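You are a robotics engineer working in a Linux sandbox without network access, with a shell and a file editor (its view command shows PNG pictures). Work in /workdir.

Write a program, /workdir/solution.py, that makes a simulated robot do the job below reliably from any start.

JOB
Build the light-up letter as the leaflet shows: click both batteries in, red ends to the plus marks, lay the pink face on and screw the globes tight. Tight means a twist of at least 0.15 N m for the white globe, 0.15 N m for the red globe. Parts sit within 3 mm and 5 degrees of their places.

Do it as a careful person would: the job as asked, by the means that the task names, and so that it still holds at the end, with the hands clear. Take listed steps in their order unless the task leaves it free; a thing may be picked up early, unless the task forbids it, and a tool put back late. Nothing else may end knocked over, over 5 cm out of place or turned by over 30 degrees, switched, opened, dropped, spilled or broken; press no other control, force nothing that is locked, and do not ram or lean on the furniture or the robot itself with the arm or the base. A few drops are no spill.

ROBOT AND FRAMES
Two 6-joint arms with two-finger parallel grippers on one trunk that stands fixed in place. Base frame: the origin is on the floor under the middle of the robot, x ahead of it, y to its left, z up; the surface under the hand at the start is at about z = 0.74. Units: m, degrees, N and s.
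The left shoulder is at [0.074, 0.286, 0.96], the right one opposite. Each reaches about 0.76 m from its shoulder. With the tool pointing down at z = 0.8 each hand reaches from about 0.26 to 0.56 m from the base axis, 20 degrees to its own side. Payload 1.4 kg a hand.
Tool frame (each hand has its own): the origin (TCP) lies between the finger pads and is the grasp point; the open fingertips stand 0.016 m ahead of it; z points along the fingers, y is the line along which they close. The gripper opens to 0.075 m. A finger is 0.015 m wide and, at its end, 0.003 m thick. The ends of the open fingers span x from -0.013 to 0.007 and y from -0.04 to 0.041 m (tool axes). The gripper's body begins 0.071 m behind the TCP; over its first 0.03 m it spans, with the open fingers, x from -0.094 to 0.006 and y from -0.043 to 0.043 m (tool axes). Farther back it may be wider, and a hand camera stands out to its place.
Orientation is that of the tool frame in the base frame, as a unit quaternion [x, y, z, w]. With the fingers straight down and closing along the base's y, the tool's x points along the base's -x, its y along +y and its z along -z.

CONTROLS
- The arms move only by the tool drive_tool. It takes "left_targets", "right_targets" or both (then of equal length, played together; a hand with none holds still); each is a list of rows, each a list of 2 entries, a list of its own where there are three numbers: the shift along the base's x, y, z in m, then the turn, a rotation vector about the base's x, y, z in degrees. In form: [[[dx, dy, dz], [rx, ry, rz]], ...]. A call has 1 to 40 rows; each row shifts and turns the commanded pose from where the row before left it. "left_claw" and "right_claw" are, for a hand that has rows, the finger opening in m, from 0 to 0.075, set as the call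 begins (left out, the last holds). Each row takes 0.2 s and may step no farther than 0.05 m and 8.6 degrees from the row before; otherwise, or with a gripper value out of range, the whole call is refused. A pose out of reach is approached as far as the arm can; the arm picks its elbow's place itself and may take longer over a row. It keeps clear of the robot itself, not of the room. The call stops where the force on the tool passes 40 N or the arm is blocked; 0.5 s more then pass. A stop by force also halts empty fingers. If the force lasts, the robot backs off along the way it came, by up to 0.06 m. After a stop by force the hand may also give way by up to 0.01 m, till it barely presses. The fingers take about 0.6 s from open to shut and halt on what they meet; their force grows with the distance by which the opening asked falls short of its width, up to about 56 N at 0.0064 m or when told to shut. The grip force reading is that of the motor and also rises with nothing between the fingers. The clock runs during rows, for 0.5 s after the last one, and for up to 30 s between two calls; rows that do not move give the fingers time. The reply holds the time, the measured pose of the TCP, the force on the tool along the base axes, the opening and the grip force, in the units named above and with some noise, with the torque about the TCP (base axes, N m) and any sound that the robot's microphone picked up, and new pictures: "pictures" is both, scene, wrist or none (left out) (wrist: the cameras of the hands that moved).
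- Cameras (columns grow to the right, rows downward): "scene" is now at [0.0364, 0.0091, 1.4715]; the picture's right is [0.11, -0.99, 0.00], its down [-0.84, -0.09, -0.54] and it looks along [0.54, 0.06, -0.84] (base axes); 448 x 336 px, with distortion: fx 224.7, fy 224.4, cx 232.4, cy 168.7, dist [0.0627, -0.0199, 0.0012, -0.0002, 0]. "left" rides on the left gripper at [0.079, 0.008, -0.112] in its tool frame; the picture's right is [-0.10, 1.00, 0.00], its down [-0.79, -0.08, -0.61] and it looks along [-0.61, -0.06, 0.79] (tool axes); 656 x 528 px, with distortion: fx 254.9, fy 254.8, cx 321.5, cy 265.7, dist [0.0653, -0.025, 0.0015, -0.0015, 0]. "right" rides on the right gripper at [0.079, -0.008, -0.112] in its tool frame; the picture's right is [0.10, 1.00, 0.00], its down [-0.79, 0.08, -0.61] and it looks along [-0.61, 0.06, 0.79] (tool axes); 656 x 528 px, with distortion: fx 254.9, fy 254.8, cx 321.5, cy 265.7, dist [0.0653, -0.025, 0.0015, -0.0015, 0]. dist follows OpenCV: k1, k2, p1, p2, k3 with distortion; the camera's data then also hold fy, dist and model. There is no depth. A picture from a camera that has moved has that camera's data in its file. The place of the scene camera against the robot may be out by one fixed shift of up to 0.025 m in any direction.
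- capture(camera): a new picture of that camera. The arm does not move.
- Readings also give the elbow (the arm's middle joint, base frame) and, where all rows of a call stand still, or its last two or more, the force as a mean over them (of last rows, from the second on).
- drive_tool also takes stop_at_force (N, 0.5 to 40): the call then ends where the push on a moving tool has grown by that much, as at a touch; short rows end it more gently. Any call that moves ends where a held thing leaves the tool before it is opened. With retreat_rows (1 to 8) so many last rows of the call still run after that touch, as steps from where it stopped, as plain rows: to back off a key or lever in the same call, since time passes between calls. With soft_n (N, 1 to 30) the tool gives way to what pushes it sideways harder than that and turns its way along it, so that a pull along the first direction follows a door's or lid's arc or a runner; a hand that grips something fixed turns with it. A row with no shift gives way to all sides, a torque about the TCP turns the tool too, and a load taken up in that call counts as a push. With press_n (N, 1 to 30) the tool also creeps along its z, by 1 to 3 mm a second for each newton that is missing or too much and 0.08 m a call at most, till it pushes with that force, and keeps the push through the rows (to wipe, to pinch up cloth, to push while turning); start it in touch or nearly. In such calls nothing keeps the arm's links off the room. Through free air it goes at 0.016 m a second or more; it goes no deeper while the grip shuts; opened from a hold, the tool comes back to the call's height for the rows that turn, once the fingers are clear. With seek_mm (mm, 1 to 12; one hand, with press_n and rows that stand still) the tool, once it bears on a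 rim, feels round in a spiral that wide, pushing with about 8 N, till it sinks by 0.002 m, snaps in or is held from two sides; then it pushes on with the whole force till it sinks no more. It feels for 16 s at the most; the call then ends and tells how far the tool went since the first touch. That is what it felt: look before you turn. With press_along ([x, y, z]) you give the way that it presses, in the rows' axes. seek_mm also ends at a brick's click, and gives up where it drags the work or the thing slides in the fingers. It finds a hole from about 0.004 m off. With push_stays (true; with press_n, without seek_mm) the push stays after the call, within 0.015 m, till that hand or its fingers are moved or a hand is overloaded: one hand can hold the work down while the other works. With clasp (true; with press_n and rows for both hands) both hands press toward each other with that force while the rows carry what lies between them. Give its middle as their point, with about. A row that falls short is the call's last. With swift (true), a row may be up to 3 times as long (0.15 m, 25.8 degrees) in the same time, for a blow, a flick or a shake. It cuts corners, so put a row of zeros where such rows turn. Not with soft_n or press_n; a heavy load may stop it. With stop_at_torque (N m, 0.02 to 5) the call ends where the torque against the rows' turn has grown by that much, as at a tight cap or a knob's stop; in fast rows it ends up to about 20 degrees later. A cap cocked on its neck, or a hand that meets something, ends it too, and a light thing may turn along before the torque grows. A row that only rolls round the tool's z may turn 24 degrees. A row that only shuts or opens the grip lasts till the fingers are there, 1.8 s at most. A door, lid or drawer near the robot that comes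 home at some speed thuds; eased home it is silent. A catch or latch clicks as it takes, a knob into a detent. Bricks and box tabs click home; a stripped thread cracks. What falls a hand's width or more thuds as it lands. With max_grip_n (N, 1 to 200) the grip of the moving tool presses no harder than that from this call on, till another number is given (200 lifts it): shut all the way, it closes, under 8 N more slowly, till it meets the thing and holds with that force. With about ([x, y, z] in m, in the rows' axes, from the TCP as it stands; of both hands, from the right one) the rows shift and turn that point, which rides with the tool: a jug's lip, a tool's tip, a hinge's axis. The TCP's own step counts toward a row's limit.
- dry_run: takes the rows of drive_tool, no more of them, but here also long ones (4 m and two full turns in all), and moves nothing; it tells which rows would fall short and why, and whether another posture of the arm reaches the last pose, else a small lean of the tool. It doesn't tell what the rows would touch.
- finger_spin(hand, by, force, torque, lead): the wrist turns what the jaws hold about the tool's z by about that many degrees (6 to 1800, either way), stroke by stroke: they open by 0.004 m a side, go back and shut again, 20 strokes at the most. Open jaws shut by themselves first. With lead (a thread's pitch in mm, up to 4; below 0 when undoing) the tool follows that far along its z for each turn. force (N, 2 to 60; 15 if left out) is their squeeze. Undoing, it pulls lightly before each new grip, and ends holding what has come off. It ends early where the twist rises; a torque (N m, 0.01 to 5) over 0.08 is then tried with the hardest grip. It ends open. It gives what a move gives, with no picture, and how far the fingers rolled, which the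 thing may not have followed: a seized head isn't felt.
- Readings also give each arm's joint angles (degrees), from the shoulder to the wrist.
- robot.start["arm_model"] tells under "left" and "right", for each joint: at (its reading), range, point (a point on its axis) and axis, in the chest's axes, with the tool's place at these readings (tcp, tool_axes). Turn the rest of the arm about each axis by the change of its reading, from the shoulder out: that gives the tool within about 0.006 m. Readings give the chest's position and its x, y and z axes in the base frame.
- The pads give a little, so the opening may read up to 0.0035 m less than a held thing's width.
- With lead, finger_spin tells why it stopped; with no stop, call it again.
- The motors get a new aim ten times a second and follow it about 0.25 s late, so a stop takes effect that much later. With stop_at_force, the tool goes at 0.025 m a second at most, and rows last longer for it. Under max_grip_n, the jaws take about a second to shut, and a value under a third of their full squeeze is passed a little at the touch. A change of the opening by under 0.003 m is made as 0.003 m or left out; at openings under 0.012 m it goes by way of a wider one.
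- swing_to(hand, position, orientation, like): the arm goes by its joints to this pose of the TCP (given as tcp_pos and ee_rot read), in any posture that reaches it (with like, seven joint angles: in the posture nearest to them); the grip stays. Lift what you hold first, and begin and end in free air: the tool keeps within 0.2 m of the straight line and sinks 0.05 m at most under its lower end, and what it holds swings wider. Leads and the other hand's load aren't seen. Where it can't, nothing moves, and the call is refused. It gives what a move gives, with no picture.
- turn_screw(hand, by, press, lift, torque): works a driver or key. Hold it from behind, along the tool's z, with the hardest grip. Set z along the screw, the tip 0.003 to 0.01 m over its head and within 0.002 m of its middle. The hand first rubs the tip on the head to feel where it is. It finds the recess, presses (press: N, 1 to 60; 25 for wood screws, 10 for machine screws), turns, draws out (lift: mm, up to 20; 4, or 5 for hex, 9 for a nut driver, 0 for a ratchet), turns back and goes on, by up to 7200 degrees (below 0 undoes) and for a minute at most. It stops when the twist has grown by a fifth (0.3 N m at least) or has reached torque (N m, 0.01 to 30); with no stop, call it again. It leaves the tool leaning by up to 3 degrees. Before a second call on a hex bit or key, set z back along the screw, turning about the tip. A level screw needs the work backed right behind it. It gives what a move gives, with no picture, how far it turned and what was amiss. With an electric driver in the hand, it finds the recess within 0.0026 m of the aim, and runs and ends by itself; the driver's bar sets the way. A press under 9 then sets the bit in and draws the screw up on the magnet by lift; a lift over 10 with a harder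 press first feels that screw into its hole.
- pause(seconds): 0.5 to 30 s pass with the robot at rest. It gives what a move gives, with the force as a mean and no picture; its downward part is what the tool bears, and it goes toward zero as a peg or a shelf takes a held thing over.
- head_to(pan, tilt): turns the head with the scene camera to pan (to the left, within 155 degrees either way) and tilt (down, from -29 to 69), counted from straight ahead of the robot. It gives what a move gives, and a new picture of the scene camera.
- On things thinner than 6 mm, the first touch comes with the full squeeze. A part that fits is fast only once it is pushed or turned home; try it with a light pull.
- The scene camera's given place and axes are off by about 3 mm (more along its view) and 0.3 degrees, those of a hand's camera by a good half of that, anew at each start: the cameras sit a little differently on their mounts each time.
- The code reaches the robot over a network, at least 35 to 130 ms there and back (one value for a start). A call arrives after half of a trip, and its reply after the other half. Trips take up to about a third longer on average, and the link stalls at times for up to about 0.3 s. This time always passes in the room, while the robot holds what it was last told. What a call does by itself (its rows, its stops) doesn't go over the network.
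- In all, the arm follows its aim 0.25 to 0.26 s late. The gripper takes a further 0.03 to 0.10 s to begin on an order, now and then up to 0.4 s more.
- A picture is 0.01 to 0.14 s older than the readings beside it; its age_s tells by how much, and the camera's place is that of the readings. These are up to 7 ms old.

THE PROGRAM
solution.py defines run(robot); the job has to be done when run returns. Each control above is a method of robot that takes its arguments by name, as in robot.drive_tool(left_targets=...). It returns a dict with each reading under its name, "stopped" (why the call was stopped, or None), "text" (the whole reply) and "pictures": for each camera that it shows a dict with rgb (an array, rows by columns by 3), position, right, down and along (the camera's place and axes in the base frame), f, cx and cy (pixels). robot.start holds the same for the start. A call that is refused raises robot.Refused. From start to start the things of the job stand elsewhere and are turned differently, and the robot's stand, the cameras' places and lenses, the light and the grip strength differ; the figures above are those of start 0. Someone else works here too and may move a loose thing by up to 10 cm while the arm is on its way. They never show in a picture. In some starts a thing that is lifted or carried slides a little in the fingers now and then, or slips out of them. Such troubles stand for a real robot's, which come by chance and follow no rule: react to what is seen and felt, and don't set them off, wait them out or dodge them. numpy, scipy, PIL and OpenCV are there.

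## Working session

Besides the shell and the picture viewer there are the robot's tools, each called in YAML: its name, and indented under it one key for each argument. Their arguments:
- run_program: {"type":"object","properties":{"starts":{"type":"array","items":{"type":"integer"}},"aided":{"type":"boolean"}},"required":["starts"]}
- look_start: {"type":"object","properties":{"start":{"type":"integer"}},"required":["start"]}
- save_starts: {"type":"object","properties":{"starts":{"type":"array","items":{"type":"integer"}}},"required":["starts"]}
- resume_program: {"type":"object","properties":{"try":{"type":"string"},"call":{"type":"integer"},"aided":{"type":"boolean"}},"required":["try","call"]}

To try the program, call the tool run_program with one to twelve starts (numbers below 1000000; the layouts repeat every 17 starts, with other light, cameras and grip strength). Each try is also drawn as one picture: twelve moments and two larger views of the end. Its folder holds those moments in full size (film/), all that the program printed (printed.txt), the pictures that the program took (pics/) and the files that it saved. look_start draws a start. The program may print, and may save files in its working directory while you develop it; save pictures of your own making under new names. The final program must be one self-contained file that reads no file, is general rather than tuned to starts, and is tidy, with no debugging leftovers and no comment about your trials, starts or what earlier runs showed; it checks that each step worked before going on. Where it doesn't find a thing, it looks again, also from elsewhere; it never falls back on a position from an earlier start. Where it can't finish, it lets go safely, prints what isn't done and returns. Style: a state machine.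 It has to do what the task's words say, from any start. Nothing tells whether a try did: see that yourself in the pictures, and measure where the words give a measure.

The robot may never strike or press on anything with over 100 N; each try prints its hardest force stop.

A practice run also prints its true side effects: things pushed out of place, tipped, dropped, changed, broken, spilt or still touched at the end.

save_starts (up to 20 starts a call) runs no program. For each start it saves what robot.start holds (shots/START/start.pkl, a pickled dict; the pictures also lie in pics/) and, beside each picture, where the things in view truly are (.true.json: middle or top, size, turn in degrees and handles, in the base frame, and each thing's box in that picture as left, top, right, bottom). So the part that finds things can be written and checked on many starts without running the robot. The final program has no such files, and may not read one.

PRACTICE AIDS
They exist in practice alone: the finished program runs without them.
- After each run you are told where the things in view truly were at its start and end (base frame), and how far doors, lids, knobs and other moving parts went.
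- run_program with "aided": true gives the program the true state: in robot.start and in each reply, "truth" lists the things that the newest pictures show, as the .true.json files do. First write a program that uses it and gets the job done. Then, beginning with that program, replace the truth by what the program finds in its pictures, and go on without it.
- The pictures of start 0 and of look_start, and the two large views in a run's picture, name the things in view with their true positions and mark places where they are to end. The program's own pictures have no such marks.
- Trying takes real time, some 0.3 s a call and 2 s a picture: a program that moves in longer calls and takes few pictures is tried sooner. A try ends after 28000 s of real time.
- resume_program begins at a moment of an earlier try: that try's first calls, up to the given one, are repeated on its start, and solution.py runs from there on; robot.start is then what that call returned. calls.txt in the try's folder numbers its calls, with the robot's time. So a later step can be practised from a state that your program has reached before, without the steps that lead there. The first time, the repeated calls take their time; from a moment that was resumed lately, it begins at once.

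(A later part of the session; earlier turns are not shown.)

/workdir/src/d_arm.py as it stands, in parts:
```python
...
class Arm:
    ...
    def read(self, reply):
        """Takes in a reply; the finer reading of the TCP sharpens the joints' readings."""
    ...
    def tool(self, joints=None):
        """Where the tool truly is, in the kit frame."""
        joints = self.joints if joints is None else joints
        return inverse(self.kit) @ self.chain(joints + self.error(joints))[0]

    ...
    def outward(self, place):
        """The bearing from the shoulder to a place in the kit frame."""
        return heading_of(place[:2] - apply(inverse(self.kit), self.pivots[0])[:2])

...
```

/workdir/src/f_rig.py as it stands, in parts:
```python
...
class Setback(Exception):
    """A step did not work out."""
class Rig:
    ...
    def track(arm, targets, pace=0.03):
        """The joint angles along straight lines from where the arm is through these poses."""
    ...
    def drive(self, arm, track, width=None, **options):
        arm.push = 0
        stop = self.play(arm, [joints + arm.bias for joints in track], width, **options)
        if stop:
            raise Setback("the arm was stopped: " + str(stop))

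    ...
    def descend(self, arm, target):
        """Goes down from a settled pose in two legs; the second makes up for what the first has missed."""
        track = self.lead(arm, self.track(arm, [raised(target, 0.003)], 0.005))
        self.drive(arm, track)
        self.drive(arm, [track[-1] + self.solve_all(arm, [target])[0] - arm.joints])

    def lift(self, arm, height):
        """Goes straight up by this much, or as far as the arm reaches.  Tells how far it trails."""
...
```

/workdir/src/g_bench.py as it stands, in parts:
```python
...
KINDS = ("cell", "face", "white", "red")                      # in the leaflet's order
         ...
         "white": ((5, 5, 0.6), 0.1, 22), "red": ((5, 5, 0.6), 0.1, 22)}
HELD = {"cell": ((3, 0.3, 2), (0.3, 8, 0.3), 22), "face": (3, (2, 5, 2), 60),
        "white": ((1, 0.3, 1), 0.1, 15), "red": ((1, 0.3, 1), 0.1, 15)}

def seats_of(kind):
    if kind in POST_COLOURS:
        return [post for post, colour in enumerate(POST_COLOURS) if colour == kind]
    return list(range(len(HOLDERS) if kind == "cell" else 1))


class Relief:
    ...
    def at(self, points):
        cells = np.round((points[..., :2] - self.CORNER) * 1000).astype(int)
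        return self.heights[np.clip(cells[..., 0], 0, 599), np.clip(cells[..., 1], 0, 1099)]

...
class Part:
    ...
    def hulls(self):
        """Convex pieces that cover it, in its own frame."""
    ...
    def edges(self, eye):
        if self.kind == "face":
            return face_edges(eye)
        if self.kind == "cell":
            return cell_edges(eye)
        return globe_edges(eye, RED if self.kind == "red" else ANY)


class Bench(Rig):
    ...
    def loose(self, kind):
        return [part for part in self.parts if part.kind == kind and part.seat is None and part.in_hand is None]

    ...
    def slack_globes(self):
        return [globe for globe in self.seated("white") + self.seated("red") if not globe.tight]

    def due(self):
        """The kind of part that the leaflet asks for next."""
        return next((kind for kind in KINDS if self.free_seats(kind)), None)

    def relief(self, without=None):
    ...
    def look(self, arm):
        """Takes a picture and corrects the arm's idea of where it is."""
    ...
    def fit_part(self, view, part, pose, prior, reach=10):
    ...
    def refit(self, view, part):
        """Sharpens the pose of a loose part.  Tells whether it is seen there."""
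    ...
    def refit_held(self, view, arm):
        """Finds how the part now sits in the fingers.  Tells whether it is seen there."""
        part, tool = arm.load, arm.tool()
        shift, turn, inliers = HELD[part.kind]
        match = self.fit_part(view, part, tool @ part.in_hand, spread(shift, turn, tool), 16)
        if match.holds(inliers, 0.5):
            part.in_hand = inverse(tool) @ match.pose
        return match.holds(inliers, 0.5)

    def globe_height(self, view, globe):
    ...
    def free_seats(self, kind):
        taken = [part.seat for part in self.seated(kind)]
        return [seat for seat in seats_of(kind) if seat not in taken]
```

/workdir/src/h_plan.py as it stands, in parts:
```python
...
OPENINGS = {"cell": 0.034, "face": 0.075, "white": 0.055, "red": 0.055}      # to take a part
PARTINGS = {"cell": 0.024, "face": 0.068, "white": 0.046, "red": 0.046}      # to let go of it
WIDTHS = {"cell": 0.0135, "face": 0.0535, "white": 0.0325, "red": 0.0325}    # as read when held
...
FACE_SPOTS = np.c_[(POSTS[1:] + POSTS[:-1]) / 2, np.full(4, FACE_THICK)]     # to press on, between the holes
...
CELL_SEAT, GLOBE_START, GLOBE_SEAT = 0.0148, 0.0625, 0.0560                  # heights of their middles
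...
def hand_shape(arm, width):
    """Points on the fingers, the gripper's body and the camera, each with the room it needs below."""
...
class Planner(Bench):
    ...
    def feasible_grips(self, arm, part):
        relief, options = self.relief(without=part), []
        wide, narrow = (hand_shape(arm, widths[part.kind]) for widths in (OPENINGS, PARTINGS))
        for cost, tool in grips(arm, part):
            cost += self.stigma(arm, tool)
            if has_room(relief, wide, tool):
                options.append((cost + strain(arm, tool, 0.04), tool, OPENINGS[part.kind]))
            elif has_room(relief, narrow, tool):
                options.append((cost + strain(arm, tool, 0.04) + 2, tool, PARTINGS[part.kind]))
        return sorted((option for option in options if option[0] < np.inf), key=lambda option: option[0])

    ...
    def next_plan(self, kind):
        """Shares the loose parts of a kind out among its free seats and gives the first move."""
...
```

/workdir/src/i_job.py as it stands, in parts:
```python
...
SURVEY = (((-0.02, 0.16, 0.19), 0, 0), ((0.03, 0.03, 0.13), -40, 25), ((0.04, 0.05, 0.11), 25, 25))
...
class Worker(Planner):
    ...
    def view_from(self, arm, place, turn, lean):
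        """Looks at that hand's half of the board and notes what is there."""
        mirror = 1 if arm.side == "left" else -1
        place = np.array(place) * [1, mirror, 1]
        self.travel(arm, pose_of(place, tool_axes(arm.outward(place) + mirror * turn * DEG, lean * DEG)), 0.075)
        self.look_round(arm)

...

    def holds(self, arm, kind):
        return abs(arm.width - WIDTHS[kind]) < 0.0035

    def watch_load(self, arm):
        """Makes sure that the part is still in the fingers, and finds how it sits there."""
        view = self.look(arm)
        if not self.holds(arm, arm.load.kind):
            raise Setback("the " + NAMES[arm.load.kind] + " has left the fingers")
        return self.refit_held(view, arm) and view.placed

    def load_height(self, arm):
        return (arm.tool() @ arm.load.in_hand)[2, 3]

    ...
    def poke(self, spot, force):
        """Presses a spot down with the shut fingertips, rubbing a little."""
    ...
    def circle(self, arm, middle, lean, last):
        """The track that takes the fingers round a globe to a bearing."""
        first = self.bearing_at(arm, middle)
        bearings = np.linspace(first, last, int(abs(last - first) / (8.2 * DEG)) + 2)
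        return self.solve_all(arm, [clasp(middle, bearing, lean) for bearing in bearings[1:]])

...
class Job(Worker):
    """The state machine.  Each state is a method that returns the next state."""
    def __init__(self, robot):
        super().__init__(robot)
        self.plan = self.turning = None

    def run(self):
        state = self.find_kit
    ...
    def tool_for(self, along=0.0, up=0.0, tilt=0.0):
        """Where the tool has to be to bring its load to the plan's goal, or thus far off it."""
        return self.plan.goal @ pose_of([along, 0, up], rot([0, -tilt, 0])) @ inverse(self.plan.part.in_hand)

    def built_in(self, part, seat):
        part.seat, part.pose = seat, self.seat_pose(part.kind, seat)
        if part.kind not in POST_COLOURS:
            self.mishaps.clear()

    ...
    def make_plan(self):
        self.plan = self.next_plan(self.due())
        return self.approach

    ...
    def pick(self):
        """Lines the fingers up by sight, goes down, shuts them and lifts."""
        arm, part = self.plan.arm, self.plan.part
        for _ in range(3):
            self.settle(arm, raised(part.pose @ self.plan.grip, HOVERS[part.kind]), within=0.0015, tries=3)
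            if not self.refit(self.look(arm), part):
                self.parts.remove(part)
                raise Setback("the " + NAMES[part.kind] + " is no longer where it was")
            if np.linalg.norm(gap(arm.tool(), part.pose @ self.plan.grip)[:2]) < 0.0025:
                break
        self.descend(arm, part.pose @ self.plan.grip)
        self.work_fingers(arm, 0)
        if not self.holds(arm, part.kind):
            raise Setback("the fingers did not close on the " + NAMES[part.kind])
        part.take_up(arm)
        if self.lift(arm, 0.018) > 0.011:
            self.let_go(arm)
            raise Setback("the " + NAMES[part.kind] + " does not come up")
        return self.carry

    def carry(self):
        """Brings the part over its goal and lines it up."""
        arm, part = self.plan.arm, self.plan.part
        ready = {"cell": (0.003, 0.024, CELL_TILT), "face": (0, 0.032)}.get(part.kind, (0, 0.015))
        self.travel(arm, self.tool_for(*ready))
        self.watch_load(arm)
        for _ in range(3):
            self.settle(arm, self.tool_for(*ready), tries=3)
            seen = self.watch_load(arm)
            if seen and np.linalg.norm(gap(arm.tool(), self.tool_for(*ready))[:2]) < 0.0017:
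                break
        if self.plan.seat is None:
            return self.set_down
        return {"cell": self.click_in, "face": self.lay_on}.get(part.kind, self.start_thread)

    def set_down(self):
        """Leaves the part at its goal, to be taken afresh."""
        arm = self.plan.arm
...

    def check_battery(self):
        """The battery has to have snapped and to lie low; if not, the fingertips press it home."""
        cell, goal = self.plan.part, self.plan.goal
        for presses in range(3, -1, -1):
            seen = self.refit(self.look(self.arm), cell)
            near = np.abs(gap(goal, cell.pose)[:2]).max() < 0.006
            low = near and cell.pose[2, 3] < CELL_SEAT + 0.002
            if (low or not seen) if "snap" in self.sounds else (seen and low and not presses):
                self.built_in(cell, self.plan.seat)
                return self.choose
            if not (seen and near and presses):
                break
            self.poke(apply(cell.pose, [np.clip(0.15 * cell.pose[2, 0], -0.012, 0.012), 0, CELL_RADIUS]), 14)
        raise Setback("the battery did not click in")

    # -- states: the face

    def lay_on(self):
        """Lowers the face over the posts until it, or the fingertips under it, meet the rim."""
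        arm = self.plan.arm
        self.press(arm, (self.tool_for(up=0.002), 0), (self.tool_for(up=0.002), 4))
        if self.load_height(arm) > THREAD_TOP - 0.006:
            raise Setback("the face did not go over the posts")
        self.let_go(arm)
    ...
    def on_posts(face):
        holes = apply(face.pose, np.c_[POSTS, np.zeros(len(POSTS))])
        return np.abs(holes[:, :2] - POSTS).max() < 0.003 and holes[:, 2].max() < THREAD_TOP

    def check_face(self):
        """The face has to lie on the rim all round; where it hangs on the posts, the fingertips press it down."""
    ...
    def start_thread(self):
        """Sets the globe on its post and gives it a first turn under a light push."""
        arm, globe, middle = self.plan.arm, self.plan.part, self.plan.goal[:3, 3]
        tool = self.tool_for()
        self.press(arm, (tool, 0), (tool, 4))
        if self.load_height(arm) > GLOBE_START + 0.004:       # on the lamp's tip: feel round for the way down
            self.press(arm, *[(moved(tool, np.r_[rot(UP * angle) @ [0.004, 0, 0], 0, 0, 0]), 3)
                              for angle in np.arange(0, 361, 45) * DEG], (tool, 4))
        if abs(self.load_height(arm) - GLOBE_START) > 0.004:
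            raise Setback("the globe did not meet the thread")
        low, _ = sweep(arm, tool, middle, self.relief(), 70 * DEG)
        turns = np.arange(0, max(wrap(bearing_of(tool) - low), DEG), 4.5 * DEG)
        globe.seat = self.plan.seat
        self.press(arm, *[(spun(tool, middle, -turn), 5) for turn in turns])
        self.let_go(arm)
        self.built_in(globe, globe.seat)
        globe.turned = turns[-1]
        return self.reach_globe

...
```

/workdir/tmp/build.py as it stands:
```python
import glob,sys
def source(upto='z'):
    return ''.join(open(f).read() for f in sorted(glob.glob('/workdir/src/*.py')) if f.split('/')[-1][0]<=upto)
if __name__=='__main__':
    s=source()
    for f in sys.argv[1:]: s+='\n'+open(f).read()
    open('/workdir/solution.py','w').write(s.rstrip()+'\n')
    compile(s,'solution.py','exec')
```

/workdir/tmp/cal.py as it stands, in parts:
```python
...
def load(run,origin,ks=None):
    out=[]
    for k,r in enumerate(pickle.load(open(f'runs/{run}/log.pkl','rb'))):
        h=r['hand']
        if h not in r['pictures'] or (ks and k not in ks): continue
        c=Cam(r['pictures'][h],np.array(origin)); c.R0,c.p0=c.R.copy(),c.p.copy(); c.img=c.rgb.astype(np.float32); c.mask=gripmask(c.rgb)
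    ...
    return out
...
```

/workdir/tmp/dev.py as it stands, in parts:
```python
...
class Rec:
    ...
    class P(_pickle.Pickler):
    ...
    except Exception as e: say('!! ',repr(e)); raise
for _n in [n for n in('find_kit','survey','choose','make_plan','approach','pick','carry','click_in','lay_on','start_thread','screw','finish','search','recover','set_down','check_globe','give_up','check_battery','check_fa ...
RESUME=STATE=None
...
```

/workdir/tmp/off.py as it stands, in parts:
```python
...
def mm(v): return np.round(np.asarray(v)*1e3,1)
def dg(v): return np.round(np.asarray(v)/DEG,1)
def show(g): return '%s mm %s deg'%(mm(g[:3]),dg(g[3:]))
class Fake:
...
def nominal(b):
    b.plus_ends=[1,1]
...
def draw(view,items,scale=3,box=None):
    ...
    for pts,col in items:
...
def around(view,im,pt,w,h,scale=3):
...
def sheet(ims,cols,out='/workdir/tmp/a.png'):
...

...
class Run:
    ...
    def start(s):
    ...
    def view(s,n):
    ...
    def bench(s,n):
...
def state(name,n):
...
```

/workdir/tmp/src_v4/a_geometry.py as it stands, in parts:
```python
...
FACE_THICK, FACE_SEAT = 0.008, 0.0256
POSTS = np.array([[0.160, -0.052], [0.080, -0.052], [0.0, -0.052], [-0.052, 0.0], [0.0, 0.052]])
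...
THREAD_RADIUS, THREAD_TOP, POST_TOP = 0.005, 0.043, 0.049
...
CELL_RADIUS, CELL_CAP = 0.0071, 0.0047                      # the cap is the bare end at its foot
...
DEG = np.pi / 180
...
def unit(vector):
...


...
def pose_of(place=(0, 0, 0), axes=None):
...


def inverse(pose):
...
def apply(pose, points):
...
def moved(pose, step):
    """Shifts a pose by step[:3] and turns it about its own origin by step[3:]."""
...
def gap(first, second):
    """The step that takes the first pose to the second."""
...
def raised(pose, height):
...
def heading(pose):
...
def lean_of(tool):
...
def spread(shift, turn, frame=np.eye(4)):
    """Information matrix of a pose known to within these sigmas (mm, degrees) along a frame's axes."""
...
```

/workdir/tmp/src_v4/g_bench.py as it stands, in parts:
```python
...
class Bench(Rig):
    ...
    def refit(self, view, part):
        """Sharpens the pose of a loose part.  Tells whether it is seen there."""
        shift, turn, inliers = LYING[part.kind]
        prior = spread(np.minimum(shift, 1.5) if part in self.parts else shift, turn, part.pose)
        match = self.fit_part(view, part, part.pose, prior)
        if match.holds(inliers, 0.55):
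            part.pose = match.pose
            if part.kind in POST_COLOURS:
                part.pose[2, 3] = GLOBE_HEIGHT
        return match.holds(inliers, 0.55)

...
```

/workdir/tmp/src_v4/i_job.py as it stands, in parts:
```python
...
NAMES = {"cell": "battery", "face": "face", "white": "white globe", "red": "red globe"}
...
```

```bash
cd /workdir; cat > tmp/ed.py <<'E'
def sub(f,a,b):
    import glob; f=glob.glob('/workdir/src/%s*'%f)[0]
    s=open(f).read(); assert s.count(a)==1,(f,a,s.count(a)); open(f,'w').write(s.replace(a,b))
E
python3 - <<'E'
exec(open('/workdir/tmp/ed.py').read())
sub('f_','''        self.drive(arm, track)
        self.drive(arm, [track[-1] + self''','''        self.drive(arm, track + track[-1:] * 4)
        self.drive(arm, [track[-1] + self''')
sub('g_','''        match = self.fit_part(view, part, tool @ part.in_hand, spread(shift, turn, tool), 16)
        if match.holds(inliers, 0.5):
            part.in_hand = inverse(tool) @ match.pose
        return match.holds(inliers, 0.5)
''','''        matches = [self.fit_part(view, part, tool @ pose_of(slide) @ part.in_hand, spread(shift, turn, tool), reach)
                   for slide, reach in SLIDES]
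        match = max(matches, key=lambda match: match.inliers * match.share)
        if match.holds(inliers, 0.6):
            part.in_hand = inverse(tool) @ match.pose
        return match.holds(inliers, 0.6)
''')
sub('g_','''

def seats_of''','''# Where a held part is sought: slides in the fingers, each with a reach in pixels.
SLIDES = [((0, 0, 0), 4), ((0, 0, 0), 16)] + [((x, 0, z), 6) for x in (-0.004, 0, 0.004) for z in (-0.004, 0.002, 0.006)]


def seats_of''')
E
cd tmp; cat > t44.py <<'E'
exec(open('off.py').read())
rng=np.random.default_rng(0); S={}
for d in sorted(glob.glob('/workdir/runs/033_*'))[1:]:
    name='33_'+d.split('start')[1]; R=Run(name)
    for n in R.views:
        B=R.bench(n); held=[p for p in B.parts if p.in_hand is not None]
        if not held: continue
        p=held[0]; v=R.view(n)
        class A: load=p; tool=lambda s=None:v.tool
        ref=p.in_hand; t=time.time(); ok=B.refit_held(v,A); t=time.time()-t; g=gap(v.tool@ref,v.tool@p.in_hand); base=p.in_hand
        if not ok or np.abs(g[:3]).max()>.002: print(name,n,p.kind,ok,show(g))
        for k in range(2):
            s=rng.normal(size=3)*[1,0,1]; s=unit(s)*rng.uniform(.002,.007); p.in_hand=pose_of(s)@base
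            ok=B.refit_held(v,A); e=gap(v.tool@base,v.tool@p.in_hand)
            S.setdefault(p.kind,[]).append([ok,np.linalg.norm(e[:2])*1e3,abs(e[2])*1e3,t,*mm(g[:3])])
for k,x in S.items():
    x=np.array(x); print(k,len(x),'ok',x[:,0].mean(),'xy',np.percentile(x[:,1],[50,90,99,100]),'z',np.percentile(x[:,2],[50,90,100]),'t',x[:,3].mean(),'first',x[:,4:].mean(0),x[:,4:].std(0))
E
python3 t44.py
```

```text
33_113 29 cell True [ 3.2  0.2 -3.2] mm [ 0.  -3.7 -0.1] deg
33_113 46 cell True [ 1.   0.1 -2.8] mm [ 0.   0.5 -0. ] deg
33_113 107 white True [-0.6 -2.2  1.7] mm [0. 0. 0.] deg
33_113 109 white True [ 1.1  2.5 -2.6] mm [0. 0. 0.] deg
33_113 129 white True [-0.3 -2.   2.1] mm [0. 0. 0.] deg
33_113 147 red True [ 1.2  2.3 -3.1] mm [0. 0. 0.] deg
33_113 150 red True [ 1.2  2.5 -2.6] mm [0. 0. 0.] deg
33_113 168 red True [ 0.4  3.  -3.6] mm [0. 0. 0.] deg
33_113 171 red True [ 0.3  2.7 -2.6] mm [0. 0. 0.] deg
33_114 31 cell True [ 4.8  0.2 -2.4] mm [ 0.  -2.6 -0.1] deg
33_114 33 cell True [-3.  -0.1  1.4] mm [-0.   0.4  0. ] deg
33_114 112 white True [-2.  -3.5  2.9] mm [0. 0. 0.] deg
33_114 114 white True [ 1.4  2.2 -2.5] mm [0. 0. 0.] deg
33_114 134 white True [ 1.8  4.4 -4.7] mm [0. 0. 0.] deg
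33_114 152 red True [ 1.4  2.1 -2.8] mm [0. 0. 0.] deg
33_114 154 red True [ 2.6  4.  -4.7] mm [0. 0. 0.] deg
33_114 172 red True [ 0.9  3.1 -3.3] mm [0. 0. 0.] deg
33_114 174 red True [ 1.5  4.5 -4.8] mm [0. 0. 0.] deg
33_115 48 cell True [ 2.7  0.2 -1.9] mm [ 0.  -2.  -0.1] deg
33_115 92 white True [-2.4  0.4  1.7] mm [0. 0. 0.] deg
33_115 110 white True [-0.8 -4.   2.6] mm [0. 0. 0.] deg
33_115 112 white True [ 0.8  2.6 -2.4] mm [0. 0. 0.] deg
33_115 131 white True [-2.2  0.2  1.9] mm [0. 0. 0.] deg
33_115 151 red True [ 0.9  1.9 -3.3] mm [0. 0. 0.] deg
33_116 60 cell True [ 2.3 -0.1 -0.6] mm [-0.  -1.1  0. ] deg
33_116 80 face True [ 0.3 -0.1 -4.9] mm [-0.2 -0.   0.1] deg
33_116 105 white True [-2.5  0.5  1.3] mm [0. 0. 0.] deg
33_116 107 white True [2.7 0.2 6.8] mm [0. 0. 0.] deg
33_116 111 white True [2.8 0.3 6.8] mm [0. 0. 0.] deg
33_116 115 white True [2.7 0.3 6.8] mm [0. 0. 0.] deg
33_116 133 white True [ 1.7  3.1 -3.2] mm [0. 0. 0.] deg
33_116 178 red True [ 1.8  3.  -1.2] mm [0. 0. 0.] deg
33_116 181 red True [ 1.8  3.  -1.1] mm [0. 0. 0.] deg
33_116 201 red True [-1.1 -3.7  2.6] mm [0. 0. 0.] deg
33_117 107 white True [-1.5 -4.5  0.9] mm [0. 0. 0.] deg
33_117 110 white True [ 1.1  3.  -1.5] mm [0. 0. 0.] deg
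33_117 151 red True [ 1.7  2.8 -1.8] mm [0. 0. 0.] deg
33_118 91 white True [ 3.4  3.8 -4.6] mm [0. 0. 0.] deg
33_118 111 white True [ 2.4  3.9 -4.6] mm [0. 0. 0.] deg
33_118 132 white True [-0.9 -2.1  1.8] mm [0. 0. 0.] deg
33_118 173 red True [ 1.2  3.1 -2.3] mm [0. 0. 0.] deg
33_118 175 red True [ 1.   2.7 -2.7] mm [0. 0. 0.] deg
33_119 87 white True [ 2.3  2.4 -1.5] mm [0. 0. 0.] deg
33_119 105 white True [-1.3 -2.   1.6] mm [0. 0. 0.] deg
33_119 107 white True [ 1.7  2.  -2.6] mm [0. 0. 0.] deg
33_119 125 white True [ 1.9  4.4 -4.4] mm [0. 0. 0.] deg
33_119 150 red True [ 3.4  4.2 -3.9] mm [0. 0. 0.] deg
33_120 28 cell False [0. 0. 0.] mm [0. 0. 0.] deg
33_120 31 cell False [0. 0. 0.] mm [0. 0. 0.] deg
33_120 34 cell False [0. 0. 0.] mm [0. 0. 0.] deg
33_120 55 cell True [ 2.1  0.2 -0.9] mm [ 0.  -0.7 -0.1] deg
33_120 93 white True [ 4.9  4.2 -1. ] mm [0. 0. 0.] deg
33_120 97 white True [ 4.7  4.3 -1. ] mm [0. 0. 0.] deg
33_120 115 white True [-2.3 -2.9  3.2] mm [0. 0. 0.] deg
33_120 119 white True [ 1.8  1.7 -2.5] mm [0. 0. 0.] deg
33_120 137 white True [-1.5 -2.4  1.2] mm [0. 0. 0.] deg
33_120 140 white True [-2.1 -3.5  2.9] mm [0. 0. 0.] deg
33_120 159 red True [ 2.3  2.1 -1.9] mm [0. 0. 0.] deg
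33_120 162 red True [ 2.3  2.3 -1.4] mm [0. 0. 0.] deg
33_120 166 red True [ 2.3  2.3 -1.4] mm [0. 0. 0.] deg
33_121 89 white True [-2.8  0.1  0.8] mm [0. 0. 0.] deg
33_121 108 white True [ 1.3  3.1 -1.2] mm [0. 0. 0.] deg
33_121 110 white True [-1.  -2.3  1.5] mm [0. 0. 0.] deg
33_121 128 white True [ 5.9 -0.  -2.5] mm [0. 0. 0.] deg
33_121 130 white True [ 3.1  0.  -1.4] mm [0. 0. 0.] deg
33_121 132 white True [ 3.1  0.  -1.4] mm [0. 0. 0.] deg
33_121 150 red True [ 2.2  3.5 -2.5] mm [0. 0. 0.] deg
33_121 154 red True [ 3.   5.4 -2.8] mm [0. 0. 0.] deg
33_121 176 red True [ 0.8  2.9 -2.1] mm [0. 0. 0.] deg
33_122 109 white True [-1.5 -2.1  1.7] mm [0. 0. 0.] deg
33_122 111 white True [ 1.6  2.  -2.5] mm [0. 0. 0.] deg
33_122 133 white True [ 2.   4.2 -4.7] mm [0. 0. 0.] deg
33_122 152 red True [ 1.9  2.4 -2.2] mm [0. 0. 0.] deg
33_122 155 red True [ 1.8  2.2 -2.5] mm [0. 0. 0.] deg
33_122 173 red True [ 1.   2.4 -3.1] mm [0. 0. 0.] deg
33_122 176 red True [ 1.2  2.6 -2.7] mm [0. 0. 0.] deg
33_123 27 cell False [0. 0. 0.] mm [0. 0. 0.] deg
33_123 118 white True [ 3.   4.1 -4.8] mm [0. 0. 0.] deg
33_123 138 white True [ 1.1  2.1 -3. ] mm [0. 0. 0.] deg
33_123 161 red True [ 2.2  2.5 -2.2] mm [0. 0. 0.] deg
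33_123 179 red True [ 0.9  2.  -0.5] mm [0. 0. 0.] deg
cell 98 ok 0.9183673469387755 xy [0.8847 2.5481 5.6489 6.1959] z [0.4858 1.8399 4.1248] t 0.18654597535425302 first [ 0.2408  0.0653 -0.0755] [1.2905 0.0846 0.972 ]
face 52 ok 1.0 xy [0.0075 0.0256 0.1094 0.1559] z [0.0074 0.0148 0.0556] t 0.3011829211161687 first [ 0.0308  0.1115 -0.1846] [0.1136 0.3534 0.9482]
white 140 ok 1.0 xy [1.1396 2.9857 5.7858 8.732 ] z [0.6687 1.737  7.8081] t 0.15018761839185443 first [ 0.5186  0.36   -0.1771] [1.7923 2.1169 2.4517]
red 96 ok 1.0 xy [1.0999 2.6899 5.0606 6.9263] z [0.8002 2.1164 5.1448] t 0.14963363111019135 first [ 0.9729  1.6917 -1.4958] [0.9647 1.6372 1.538 ]
```

```bash
cd /workdir; grep -h "fit cell held" runs/03[0-3]*/trace.txt | awk '{print $4,$5}' | sort -n | head -14 | tr '\n' ';'; echo; for k in white red; do grep -h "fit $k held" runs/03[0-3]*/trace.txt | awk '{print $5,$4}' | sort -n | head -14 | tr '\n' ';'; echo; done;  python3 tmp/stats.py 29 30 32 | grep held | cut -c1-200; cd tmp; cat > t42.py <<'E'
exec(open('off.py').read())
ims=[]
for r,n in (('33_120',31),('33_123',27),('33_113',46)):
    R=Run(r); v=R.view(n); B=R.bench(n); p=[p for p in B.parts if p.in_hand is not None][0]; P=v.tool@p.in_hand; print(dg(lean_of(v.tool)))
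    im=draw(v,[(apply(P,p.edges(apply(inverse(P),v.eye))[:,:3]),(0,255,0))],4); ims.append(around(v,im,P[:3,3],500,500,4))
sheet(ims,3)
E
python3 t42.py
```

```text
12 0.86;14 0.32;14 0.32;16 0.36;16 0.89;16 0.94;16 1.00;17 0.39;17 1.00;17 1.00;18 0.45;18 1.00;19 0.40;19 0.40;
0.35 14;0.47 19;0.49 18;0.73 24;0.77 23;0.77 24;0.78 25;0.78 25;0.78 25;0.78 29;0.79 26;0.79 26;0.80 24;0.81 25;
0.68 21;0.68 21;0.69 22;0.70 21;0.70 21;0.71 22;0.71 22;0.71 22;0.71 22;0.72 23;0.72 23;0.72 23;0.72 23;0.73 24;
029_start1 red3 right lean 10 b -5 cost 0.4 fit red held 20 0.62 by [0.0 -0.1 -0.2] [0.0 0.0 0.0] at [-51.1 -0.2 76.9]  true [-50.5 0.0 76.0] yaw -30.0 tilt 0
029_start28 cell1 right lean -0 b -0 cost 2.4 fit cell held 44 0.94 by [-3.8 0.2 3.3] [-0.0 4.5 -0.1] at [36.6 -53.3 87.3] [0.0 -5.2 0.1] true [35.5 -54.0 89.0] yaw 0.0 tilt 5
030_start2 face0 left lean 10 b -0 cost 0.7 fit face held 164 0.87 by [0.2 0.7 -5.4] [-0.2 0.2 0.1] at [-3.2 -1.0 72.6] [-0.3 0.3 -0.2] true [-4.0 -1.0 72.0] yaw 0.0 tilt 0
030_start5 cell1 right lean 10 b -0 cost 3.6 fit cell held 21 0.53 by [-0.6 0.3 1.6] [-0.0 18.6 -0.2] at [39.7 -54.6 75.5] [-1.0 10.2 -0.0] true [40.5 -52.0 14.0] yaw 0.0 tilt 4
030_start5 cell1 right lean 10 b -0 cost 3.6 fit cell held 19 0.47 by [-0.3 0.3 1.3] [-0.1 19.0 -0.0] at [41.1 -53.2 38.6] [-0.5 9.3 0.2] true [41.5 -52.0 14.0] yaw 0.0 tilt 5
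030_start5 cell1 right lean 10 b -0 cost 3.6 fit cell held 18 0.45 by [-0.9 0.2 1.7] [-0.0 18.7 0.1] at [41.7 -51.9 39.4] [-0.1 8.9 0.0] true [41.5 -52.0 13.0] yaw 0.0 tilt 6
030_start5 cell1 right lean 10 b -0 cost 3.6 fit cell held 20 0.50 by [-0.6 0.3 1.6] [-0.1 19.0 0.1] at [42.5 -51.2 41.0] [-0.1 9.0 0.2] true [41.5 -52.0 13.0] yaw 0.0 tilt 6
030_start5 cell1 right lean 10 b 1 cost 3.5 fit cell held 27 0.54 by [0.7 0.1 -1.4] [-0.0 2.5 -0.0] at [41.5 -54.7 67.6] [-1.0 -6.2 0.0] true [39.5 -52.0 31.0] yaw 1.0 tilt 5
030_start5 cell1 right lean 10 b 1 cost 3.5 fit cell held 23 0.52 by [-0.1 0.1 -0.1] [0.0 0.4 -0.0] at [41.4 -52.4 36.2] [-0.3 -9.2 0.1] true [41.5 -53.0 22.0] yaw 1.0 tilt 8
030_start5 cell1 right lean 10 b 1 cost 3.5 fit cell held 23 0.46 by [1.2 0.2 -0.5] [0.0 -1.4 -0.1] at [44.1 -52.1 37.8] [-0.0 -11.3 0.0] true [41.5 -53.0 22.0] yaw 1.0 tilt 9
030_start5 cell1 right lean 10 b 1 cost 3.5 fit cell held 22 0.44 by [0.0 0.0 -0.1] [-0.0 0.3 0.0] at [42.6 -52.7 38.5] [0.0 -9.8 0.1] true [40.5 -52.0 22.0] yaw 1.0 tilt 9
030_start5 cell1 right lean 10 b 1 cost 3.6 fit cell held 23 0.48 by [0.2 0.2 -0.2] [-0.0 8.2 -0.2] at [38.7 -54.5 69.0] [-0.8 -0.6 0.1] true [40.5 -53.0 16.0] yaw 0.0 tilt 7
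030_start5 cell1 right lean 10 b 1 cost 3.6 fit cell held 23 0.48 by [0.2 0.2 -0.3] [0.0 7.8 -0.1] at [42.8 -52.6 37.5] [-0.1 -2.2 -0.1] true [41.5 -52.0 16.0] yaw 0.0 tilt 8
030_start5 cell1 right lean 10 b 1 cost 3.6 fit cell held 19 0.40 by [0.5 0.2 -0.4] [-0.0 8.4 -0.1] at [42.8 -52.2 37.0] [-0.2 -1.5 -0.0] true [41.5 -53.0 15.0] yaw 0.0 tilt 8
030_start5 cell1 right lean 10 b 1 cost 3.6 fit cell held 19 0.40 by [0.1 0.2 -0.2] [0.0 7.6 -0.1] at [43.3 -51.3 39.2] [-0.1 -2.4 -0.1] true [41.5 -52.0 15.0] yaw 0.0 tilt 8
030_start5 cell1 right lean 10 b 1 cost 3.6 fit cell held 14 0.32 by [1.2 0.4 0.3] [-0.1 10.5 -0.2] at [41.3 -56.2 71.3] [-0.9 1.7 0.3] true [39.5 -52.0 16.0] yaw -1.0 tilt 6
030_start5 cell1 right lean 10 b 1 cost 3.6 fit cell held 16 0.36 by [1.2 0.3 0.4] [-0.1 11.1 -0.1] at [42.8 -54.5 35.1] [-0.6 1.5 0.2] true [39.5 -52.0 16.0] yaw -1.0 tilt 6
030_start5 cell1 right lean 10 b 1 cost 3.6 fit cell held 17 0.39 by [1.6 0.3 0.2] [-0.0 6.2 -0.0] at [44.3 -51.6 39.4] [-0.0 -3.7 -0.0] true [39.5 -53.0 15.0] yaw -1.0 tilt 6
030_start5 cell1 right lean 10 b 1 cost 3.6 fit cell held 14 0.32 by [1.8 0.2 0.4] [0.0 7.7 0.0] at [45.1 -52.6 38.8] [-0.0 -2.2 -0.1] true [39.5 -52.0 15.0] yaw -1.0 tilt 6
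030_start7 face0 left lean 10 b 0 cost 0.8 fit face held 180 0.90 by [0.0 -0.1 -5.2] [-0.6 -0.4 -0.1] at [0.2 -0.1 51.6] [-0.6 -0.1 -0.1] true [-0.0 -1.0 52.0] yaw 0.0 tilt 1
032_start104 red1 right lean 30 b 23 cost 2.1 fit red held 22 0.69 by [0.1 0.1 -0.2] [0.0 0.0 0.0] at [80.6 -52.4 77.1]  true [82.5 -51.0 78.0] yaw -53.0 tilt 0
40.1
38.9
11.4
```

View /workdir/tmp/a.png

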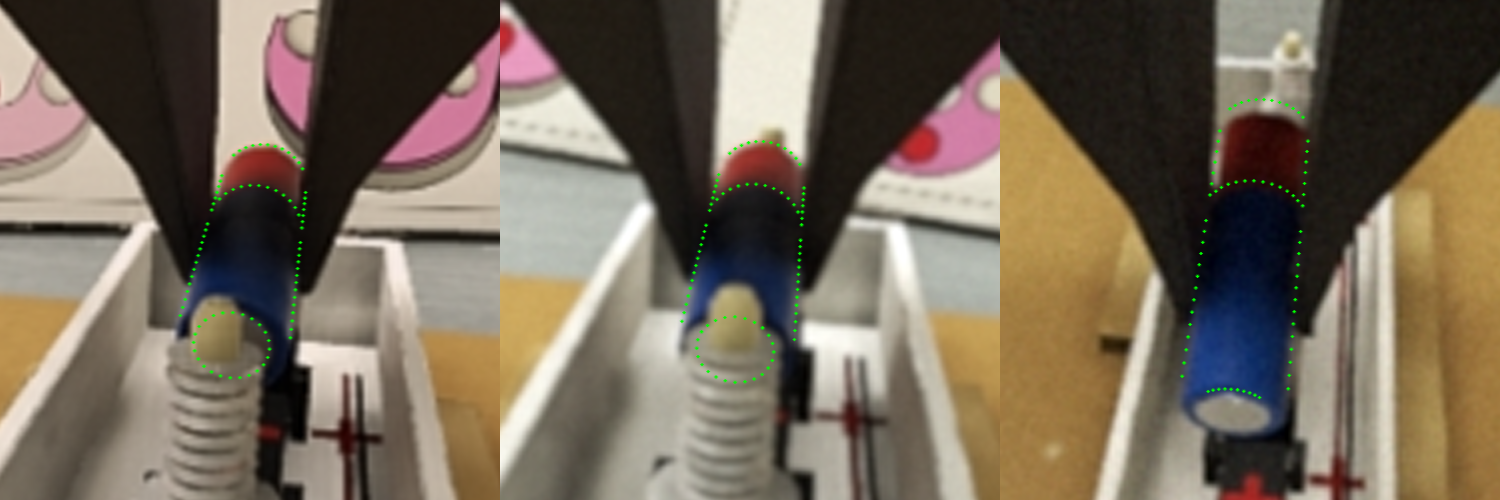

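```bash
cd /workdir; python3 - <<'E'
exec(open('/workdir/tmp/ed.py').read())
sub('g_','''        matches = [self.fit_part(view, part, tool @ pose_of(slide) @ part.in_hand, spread(shift, turn, tool), reach)
                   for slide, reach in SLIDES]
        match = max(matches, key=lambda match: match.inliers * match.share)
''','''        pose, prior = tool @ part.in_hand, spread(shift, turn, tool)
        match = self.fit_part(view, part, pose, prior, 4)
        if match.share < 0.75:                                # it may have slid down
            prior = np.linalg.inv(np.linalg.inv(prior) + np.diag([0, 0, 0.004, 0, 0, 0]) ** 2)
            slid = max((self.fit_part(view, part, raised(pose, -drop), prior, reach)
                        for drop, reach in ((0, 16), (0.003, 6), (0.006, 6))), key=lambda other: other.inliers)
            match = slid if slid.inliers > 1.15 * match.inliers else match
''')
sub('g_','''# Where a held part is sought: slides in the fingers, each with a reach in pixels.
SLIDES = [((0, 0, 0), 4), ((0, 0, 0), 16)] + [((x, 0, z), 6) for x in (-0.004, 0, 0.004) for z in (-0.004, 0.002, 0.006)]
''','')
sub('g_','"cell": ((3, 0.3, 2), (0.3, 8, 0.3), 22)','"cell": ((2, 0.3, 1.5), (0.3, 6, 0.3), 11)')
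sub('g_','''        if match.holds(inliers, 0.6):
            part.in_hand = inverse(tool) @ match.pose
        return match.holds(inliers, 0.6)''','''        if match.holds(inliers, 0.55):
            part.in_hand = inverse(tool) @ match.pose
        return match.holds(inliers, 0.55)''')
E
cd tmp; sed -i 's/s=rng.normal(size=3)\*\[1,0,1\]; s=unit(s)\*rng.uniform(.002,.007); p.in_hand=pose_of(s)@base/s=rng.normal(size=3)*[.0005,0,.0005]+v.tool[:3,:3].T@UP*rng.uniform(.002,.007); p.in_hand=pose_of(s)@base/' t44.py; python3 t44.py
```

```text
33_113 46 cell True [ 0.5  0.  -2.2] mm [-0.   1.1 -0. ] deg
33_116 80 face True [ 0.3 -0.1 -4.9] mm [-0.2 -0.   0.1] deg
33_116 107 white False [0. 0. 0.] mm [0. 0. 0.] deg
33_116 115 white False [0. 0. 0.] mm [0. 0. 0.] deg
cell 98 ok 1.0 xy [0.4458 1.3799 2.4702 2.4993] z [0.2541 1.9551 5.5798] t 0.012053903268308056 first [ 0.2     0.0449 -0.0469] [0.3801 0.0702 0.4807]
face 52 ok 1.0 xy [0.003  0.0343 0.1244 0.1399] z [0.0034 0.0212 0.1437] t 0.022328908626849834 first [ 0.0269  0.1115 -0.1846] [0.1227 0.3534 0.9473]
white 140 ok 1.0 xy [0.5472 1.6018 2.3919 2.546 ] z [0.3032 1.6863 6.4538] t 0.012739259856087821 first [-0.0457 -0.0857 -0.13  ] [0.1872 0.19   0.3279]
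red 96 ok 1.0 xy [0.3578 1.1423 1.8218 2.2068] z [0.2794 0.8651 1.67  ] t 0.01747668782869975 first [ 0.0875  0.1208 -0.2354] [0.0992 0.2291 0.3159]
```

```bash
cd /workdir; python3 - <<'E'
exec(open('/workdir/tmp/ed.py').read())
sub('i_','return self.refit_held(view, arm) and view.placed','return self.refit_held(view, arm)')
sub('i_','''                break
        if self.plan.seat is None:
            return self.set_down
''','''                break
        if self.plan.seat is None:
            return self.set_down
        if not seen:
            raise Setback("the " + NAMES[part.kind] + " does not sit in the fingers as it should")
''')
sub('i_','''        if abs(self.load_height(arm) - GLOBE_START) > 0.004:
            raise Setback("the globe did not meet the thread")
''','''        self.watch_load(arm)
        if np.abs(gap(arm.tool() @ globe.in_hand, self.plan.goal)[:3]).max() > 0.004:
            raise Setback("the globe did not meet the thread")
        tool = self.tool_for()
''')
sub('i_','''        holes = apply(face.pose, np.c_[POSTS, np.zeros(len(POSTS))])
        return np.abs(holes[:, :2] - POSTS).max() < 0.003 and holes[:, 2].max() < THREAD_TOP
''','''        """Near its place and lower than the threads' tops, the face can only have the posts through it."""
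        holes = apply(face.pose, np.c_[POSTS, np.zeros(len(POSTS))])
        return np.abs(holes[:, :2] - POSTS).max() < 0.008 and holes[:, 2].mean() < THREAD_TOP - 0.004
''')
sub('i_','''        for presses in range(3, -1, -1):
            if not self.refit(self.look(self.arm), face):
                self.parts.remove(face)
                break
            if not self.on_posts(face):
                break
            spots = apply(face.pose, FACE_SPOTS)
            if spots[:, 2].max() < FACE_SEAT + FACE_THICK + 0.0025:
                self.built_in(face, 0)
                return self.choose
            if presses:
                self.poke(spots[spots[:, 2].argmax()], 8)
''','''        for presses in range(4):
            if not self.refit(self.look(self.arm), face):
                self.parts.remove(face)
                break
            if not self.on_posts(face):
                break
            spots = apply(face.pose, FACE_SPOTS)
            if spots[:, 2].max() < FACE_SEAT + FACE_THICK + (0.004 if presses > 1 else 0.0028):
                self.built_in(face, 0)
                return self.choose
            self.poke(spots[spots[:, 2].argmax()], 8)
            self.view_from(self.arm, *SURVEY[1])
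''')
sub('h_','''        wide, narrow = (hand_shape(arm, widths[part.kind]) for widths in (OPENINGS, PARTINGS))
''','''        shut = hand_shape(arm, WIDTHS[part.kind] - 0.003)
        wide, narrow = (np.vstack([shut, hand_shape(arm, widths[part.kind])]) for widths in (OPENINGS, PARTINGS))
''')
E
grep -n "def check_face" -A22 src/i_job.py; ls runs/033_start112/state_7*
```

```text
307:    def check_face(self):
308-        """The face has to lie on the rim all round; where it hangs on the posts, the fingertips press it down."""
309-        face = self.loose("face")[0]
310-        for presses in range(4):
311-            if not self.refit(self.look(self.arm), face):
312-                self.parts.remove(face)
313-                break
314-            if not self.on_posts(face):
315-                break
316-            spots = apply(face.pose, FACE_SPOTS)
317-            if spots[:, 2].max() < FACE_SEAT + FACE_THICK + (0.004 if presses > 1 else 0.0028):
318-                self.built_in(face, 0)
319-                return self.choose
320-            self.poke(spots[spots[:, 2].argmax()], 8)
321-            self.view_from(self.arm, *SURVEY[1])
322-        raise Setback("the face does not lie on the rim")
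323-
324-    # -- states: globes
325-
326-    def start_thread(self):
327-        """Sets the globe on its post and gives it a first turn under a light push."""
328-        arm, globe, middle = self.plan.arm, self.plan.part, self.plan.goal[:3, 3]
329-        tool = self.tool_for()
runs/033_start112/state_70.pkl
runs/033_start112/state_74.pkl
```

```bash
cd /workdir; python3 - <<'E'
exec(open('/workdir/tmp/ed.py').read())
s=open('src/i_job.py').read()
a=s.index('    def check_face(self):'); b=s.index('    # -- states: globes')
s=s[:a]+'''    def check_face(self):
        """The face has to lie on the rim all round."""
        face = self.loose("face")[0]
        self.confirm(self.arm, face)
        proud = apply(face.pose, FACE_SPOTS)[:, 2].max() - FACE_THICK - FACE_SEAT
        if not self.on_posts(face) or (proud > 0.004 and self.presses >= 3):
            raise Setback("the face does not lie on the rim")
        if proud > 0.0028 and self.presses < 3:
            return self.press_face
        self.built_in(face, 0)
        return self.choose

    def press_face(self):
        """Presses the face down where it hangs highest on the posts."""
        spots = apply(self.loose("face")[0].pose, FACE_SPOTS)
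        self.presses += 1
        self.poke(spots[spots[:, 2].argmax()], 8)
        self.view_from(self.arm, *SURVEY[1])
        return self.choose

'''+s[b:]
a=s.index('    def check_battery(self):'); b=s.index('    # -- states: the face')
s=s[:a]+'''    def check_battery(self):
        """The battery has to lie low in its holder, having snapped in or borne three presses."""
        cell, snapped = self.plan.part, "snap" in self.sounds
        seen = self.refit(self.look(self.arm), cell)
        near = seen and np.abs(gap(self.plan.goal, cell.pose)[:2]).max() < 0.006
        low = near and cell.pose[2, 3] < CELL_SEAT + 0.002
        if (snapped and not seen) or (low and (snapped or self.presses >= 3)):
            self.built_in(cell, self.plan.seat)
            return self.choose
        if near and self.presses < 3:
            return self.press_battery
        raise Setback("the battery did not click in")

    def press_battery(self):
        """Presses the battery home, toward its higher end."""
        pose = self.plan.part.pose
        self.presses += 1
        self.poke(apply(pose, [np.clip(0.15 * pose[2, 0], -0.012, 0.012), 0, CELL_RADIUS]), 14)
        return self.check_battery

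'''+s[b:]
open('src/i_job.py','w').write(s)
sub('i_','''        self.plan = self.turning = None
''','''        self.plan = self.turning = None
        self.presses = 0                                      # on the part last brought
''')
sub('i_','''        self.plan = self.next_plan(self.due())
''','''        self.plan, self.presses = self.next_plan(self.due()), 0
''')
sub('i_','''            if not self.refit(self.look(arm), part):
                self.parts.remove(part)
                raise Setback("the " + NAMES[part.kind] + " is no longer where it was")
''','''            self.confirm(arm, part)
''')
sub('i_','''    def holds(self, arm, kind):''','''    def confirm(self, arm, part):
        """Looks at a loose part, and strikes it off the list if it is not there."""
        if not self.refit(self.look(arm), part):
            self.parts.remove(part)
            raise Setback("the " + NAMES[part.kind] + " is no longer where it was")

    def holds(self, arm, kind):''')
E
sed -i "s/'check_face','reach_globe'/'check_face','reach_globe','press_face','press_battery'/" tmp/dev.py
cat > tmp/quick.py <<'E'

def _noscrew(s):
    g=s.slack_globes()[0]; g.tight=True; s.mishaps.clear(); a=s.arm; m=g.pose[:3,3]
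    s.drive(a,s.circle(a,m,lean_of(a.tool()),a.outward(m))); s.lift(a,.03); return s.choose
Job.reach_globe=_noscrew
E
python3 tmp/build.py tmp/dev.py tmp/quick.py
cat > tmp/mc.py <<'E'
exec(open('off.py').read())
import collections
LAY=[(.496,.01),(.546,-.04),(.496,.11),(.446,-.04),(.446,.06),(.496,.16),(.496,.06),(.446,.01),(.396,.06),(.346,.01),(.396,.11),(.396,-.04)]
st=pickle.load(open('/workdir/shots/0/start.pkl','rb')); rng=np.random.default_rng(int(sys.argv[1])); T=collections.Counter(); F=collections.Counter()
def bench(lay):
    b=Job(Fake(st)); nominal(b)
    for a in b.arms.values(): a.state[:3]=[lay[0]-.0515,lay[1],.749]
    return b
def free(b,p):
    r=b.relief(without=p); pts=apply(p.pose,np.vstack(p.hulls())); h=r.at(pts)
    return h.max()<.0095 and h.min()>-.001 if p.kind!='face' else h.max()<.0095 and (h>-.001).mean()>.7
t0=time.time()
while time.time()-t0<float(sys.argv[2]):
    lay=LAY[rng.integers(12)]; b=bench(lay); p=b.parts[rng.integers(8)]; old=p.pose
    for _ in range(100):
        a=rng.uniform(0,7); p.pose=moved(old,np.r_[rng.uniform(.03,.1)*np.array([np.cos(a),np.sin(a)]),0,0,0,rng.uniform(-1,1)*float(sys.argv[3])*DEG])
        if p.kind=='cell': p.pose[2,3]=.0071
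        if free(b,p): break
    T[p.kind]+=1; d=p.pose
    for kind in KINDS[:KINDS.index(p.kind)]:
        for s,q in zip(seats_of(kind),b.loose(kind)): b.built_in(q,s)
    try:
        while b.free_seats(p.kind): pl=b.next_plan(p.kind); b.built_in(pl.part,pl.seat)
    except Setback:
        F[p.kind]+=1; left=b.loose(p.kind); print(lay,p.kind,mm(d[:2,3]),dg(heading(d)),'left',[mm(q.pose[:2,3]) for q in left],b.free_seats(p.kind),'grips',[[len(b.feasible_grips(a,q)) for a in b.arms.values()] for q in left],flush=True)
print(T,F)
E
cd tmp; (timeout 280 python3 mc.py 1 240 25 > mc1.txt 2>&1 &); OMP_NUM_THREADS=1 timeout 280 python3 mc.py 2 240 180 > mc2.txt 2>&1; sleep 5; tail -15 mc1.txt; tail -30 mc2.txt
```

```text
(0.346, 0.01) cell [ -64.8 -144.7] -14.8 left [array([ -64.8, -144.7])] [1] grips [[0, 0]]
(0.396, 0.06) cell [ -18. -212.] -18.3 left [array([ -18., -212.]), array([ -33., -220.])] [0, 1] grips [[0, 0], [0, 0]]
(0.396, 0.06) cell [ -46.2 -194.9] -20.4 left [array([ -46.2, -194.9]), array([ -33., -220.])] [0, 1] grips [[0, 0], [0, 0]]
(0.446, 0.01) cell [  58.8 -185.5] 6.6 left [array([  58.8, -185.5])] [0] grips [[0, 0]]
(0.396, 0.11) cell [  48.4 -144.6] 22.5 left [array([  48.4, -144.6])] [0] grips [[0, 0]]
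(0.446, 0.01) cell [-20.5 -90.7] -11.7 left [array([-20.5, -90.7])] [0] grips [[0, 0]]
(0.446, 0.01) cell [ -32.8 -182. ] 3.3 left [array([ -33., -165.]), array([ -32.8, -182. ])] [0, 1] grips [[0, 0], [0, 0]]
(0.496, 0.06) cell [ -35.8 -137.8] 23.0 left [array([ -33., -165.]), array([ -35.8, -137.8])] [0, 1] grips [[0, 0], [1, 0]]
(0.546, -0.04) cell [ -12.9 -198.7] -6.4 left [array([ -12.9, -198.7]), array([ -33., -220.])] [0, 1] grips [[0, 0], [0, 0]]
(0.396, -0.04) cell [ -38.3 -242.5] -7.5 left [array([ -38.3, -242.5]), array([ -33., -220.])] [0, 1] grips [[0, 0], [0, 0]]
(0.396, -0.04) cell [  65.5 -151.9] 12.6 left [array([  65.5, -151.9])] [1] grips [[0, 0]]
(0.496, 0.16) cell [ -13.9 -150.4] -20.6 left [array([ -33., -165.]), array([ -13.9, -150.4])] [0, 1] grips [[0, 0], [0, 0]]
Counter({'white': 152, 'cell': 100, 'red': 94, 'face': 44}) Counter({'cell': 12})
(0.496, 0.06) cell [  41.5 -148.2] 93.0 left [array([  41.5, -148.2])] [0] grips [[0, 0]]
(0.446, -0.04) cell [  34.8 -166.1] 65.1 left [array([  34.8, -166.1])] [1] grips [[0, 0]]
(0.446, 0.06) cell [-22.7 -80.6] -152.1 left [array([-22.7, -80.6])] [0] grips [[0, 0]]
(0.496, 0.11) cell [  21.2 -263.9] -147.1 left [array([  21.2, -263.9])] [0] grips [[0, 6]]
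(0.496, 0.06) cell [  43.2 -137. ] -162.3 left [array([  43.2, -137. ])] [0] grips [[2, 5]]
(0.496, 0.06) cell [ 29.2 -96.1] -174.0 left [array([ 29.2, -96.1])] [0] grips [[0, 0]]
(0.446, -0.04) cell [  42.1 -210.1] 66.2 left [array([  42.1, -210.1])] [1] grips [[0, 0]]
(0.496, 0.06) cell [ -16.5 -275.1] 131.0 left [array([ -16.5, -275.1])] [0] grips [[2, 7]]
(0.496, 0.01) cell [ -67.1 -143.2] 173.0 left [array([ -67.1, -143.2])] [0] grips [[4, 6]]
(0.496, 0.16) cell [ -44.9 -135.1] 157.7 left [array([ -44.9, -135.1])] [0] grips [[6, 8]]
(0.496, 0.11) cell [ -59.8 -218.2] 35.0 left [array([ -59.8, -218.2]), array([ -33., -220.])] [0, 1] grips [[0, 0], [0, 0]]
(0.346, 0.01) cell [  52.1 -255.2] -35.6 left [array([  52.1, -255.2])] [1] grips [[0, 0]]
(0.496, 0.01) white [132.9 -96.1] -89.0 left [array([132.9, -96.1])] [0] grips [[0, 0]]
(0.446, 0.01) cell [ -34.4 -259.1] 131.2 left [array([ -34.4, -259.1])] [0] grips [[2, 6]]
(0.446, -0.04) cell [  52.1 -224.6] 24.3 left [array([  52.1, -224.6])] [1] grips [[0, 0]]
(0.446, -0.04) cell [ -60.1 -185.9] -136.0 left [array([ -60.1, -185.9])] [1] grips [[0, 6]]
(0.496, 0.06) cell [ -19.  -309.1] 150.7 left [array([ -19. , -309.1])] [0] grips [[1, 6]]
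(0.346, 0.01) cell [ -70.2 -117.8] 165.3 left [array([ -70.2, -117.8])] [1] grips [[0, 0]]
(0.496, 0.01) cell [  28.7 -182.3] -108.7 left [array([  28.7, -182.3])] [0] grips [[0, 5]]
(0.346, 0.01) cell [  33.6 -145.1] -133.6 left [array([  33.6, -145.1])] [1] grips [[2, 6]]
(0.446, 0.01) cell [  42.6 -181. ] -57.9 left [array([  42.6, -181. ])] [0] grips [[0, 0]]
(0.496, 0.06) cell [  20.6 -154.6] -162.5 left [array([  20.6, -154.6])] [0] grips [[2, 6]]
(0.546, -0.04) cell [  2.8 -76.9] 39.6 left [array([  2.8, -76.9])] [0] grips [[0, 0]]
(0.546, -0.04) cell [ -19.4 -221.1] -35.5 left [array([ -19.4, -221.1]), array([ -33., -220.])] [0, 1] grips [[0, 0], [0, 0]]
(0.396, 0.06) cell [ -49.3 -190.9] -154.0 left [array([ -33., -165.]), array([ -49.3, -190.9])] [0, 1] grips [[0, 0], [0, 0]]
(0.496, 0.06) cell [  14.8 -203. ] 161.3 left [array([  14.8, -203. ])] [0] grips [[3, 6]]
(0.496, 0.06) cell [   3.4 -168.5] -131.3 left [array([   3.4, -168.5])] [0] grips [[0, 6]]
(0.446, 0.01) cell [ -67.8 -288.6] 165.0 left [array([ -67.8, -288.6])] [0] grips [[0, 3]]
(0.496, 0.16) cell [  16.2 -105.1] 99.0 left [array([  16.2, -105.1])] [0] grips [[4, 2]]
Counter({'white': 148, 'red': 111, 'cell': 92, 'face': 41}) Counter({'cell': 36, 'white': 1})
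```

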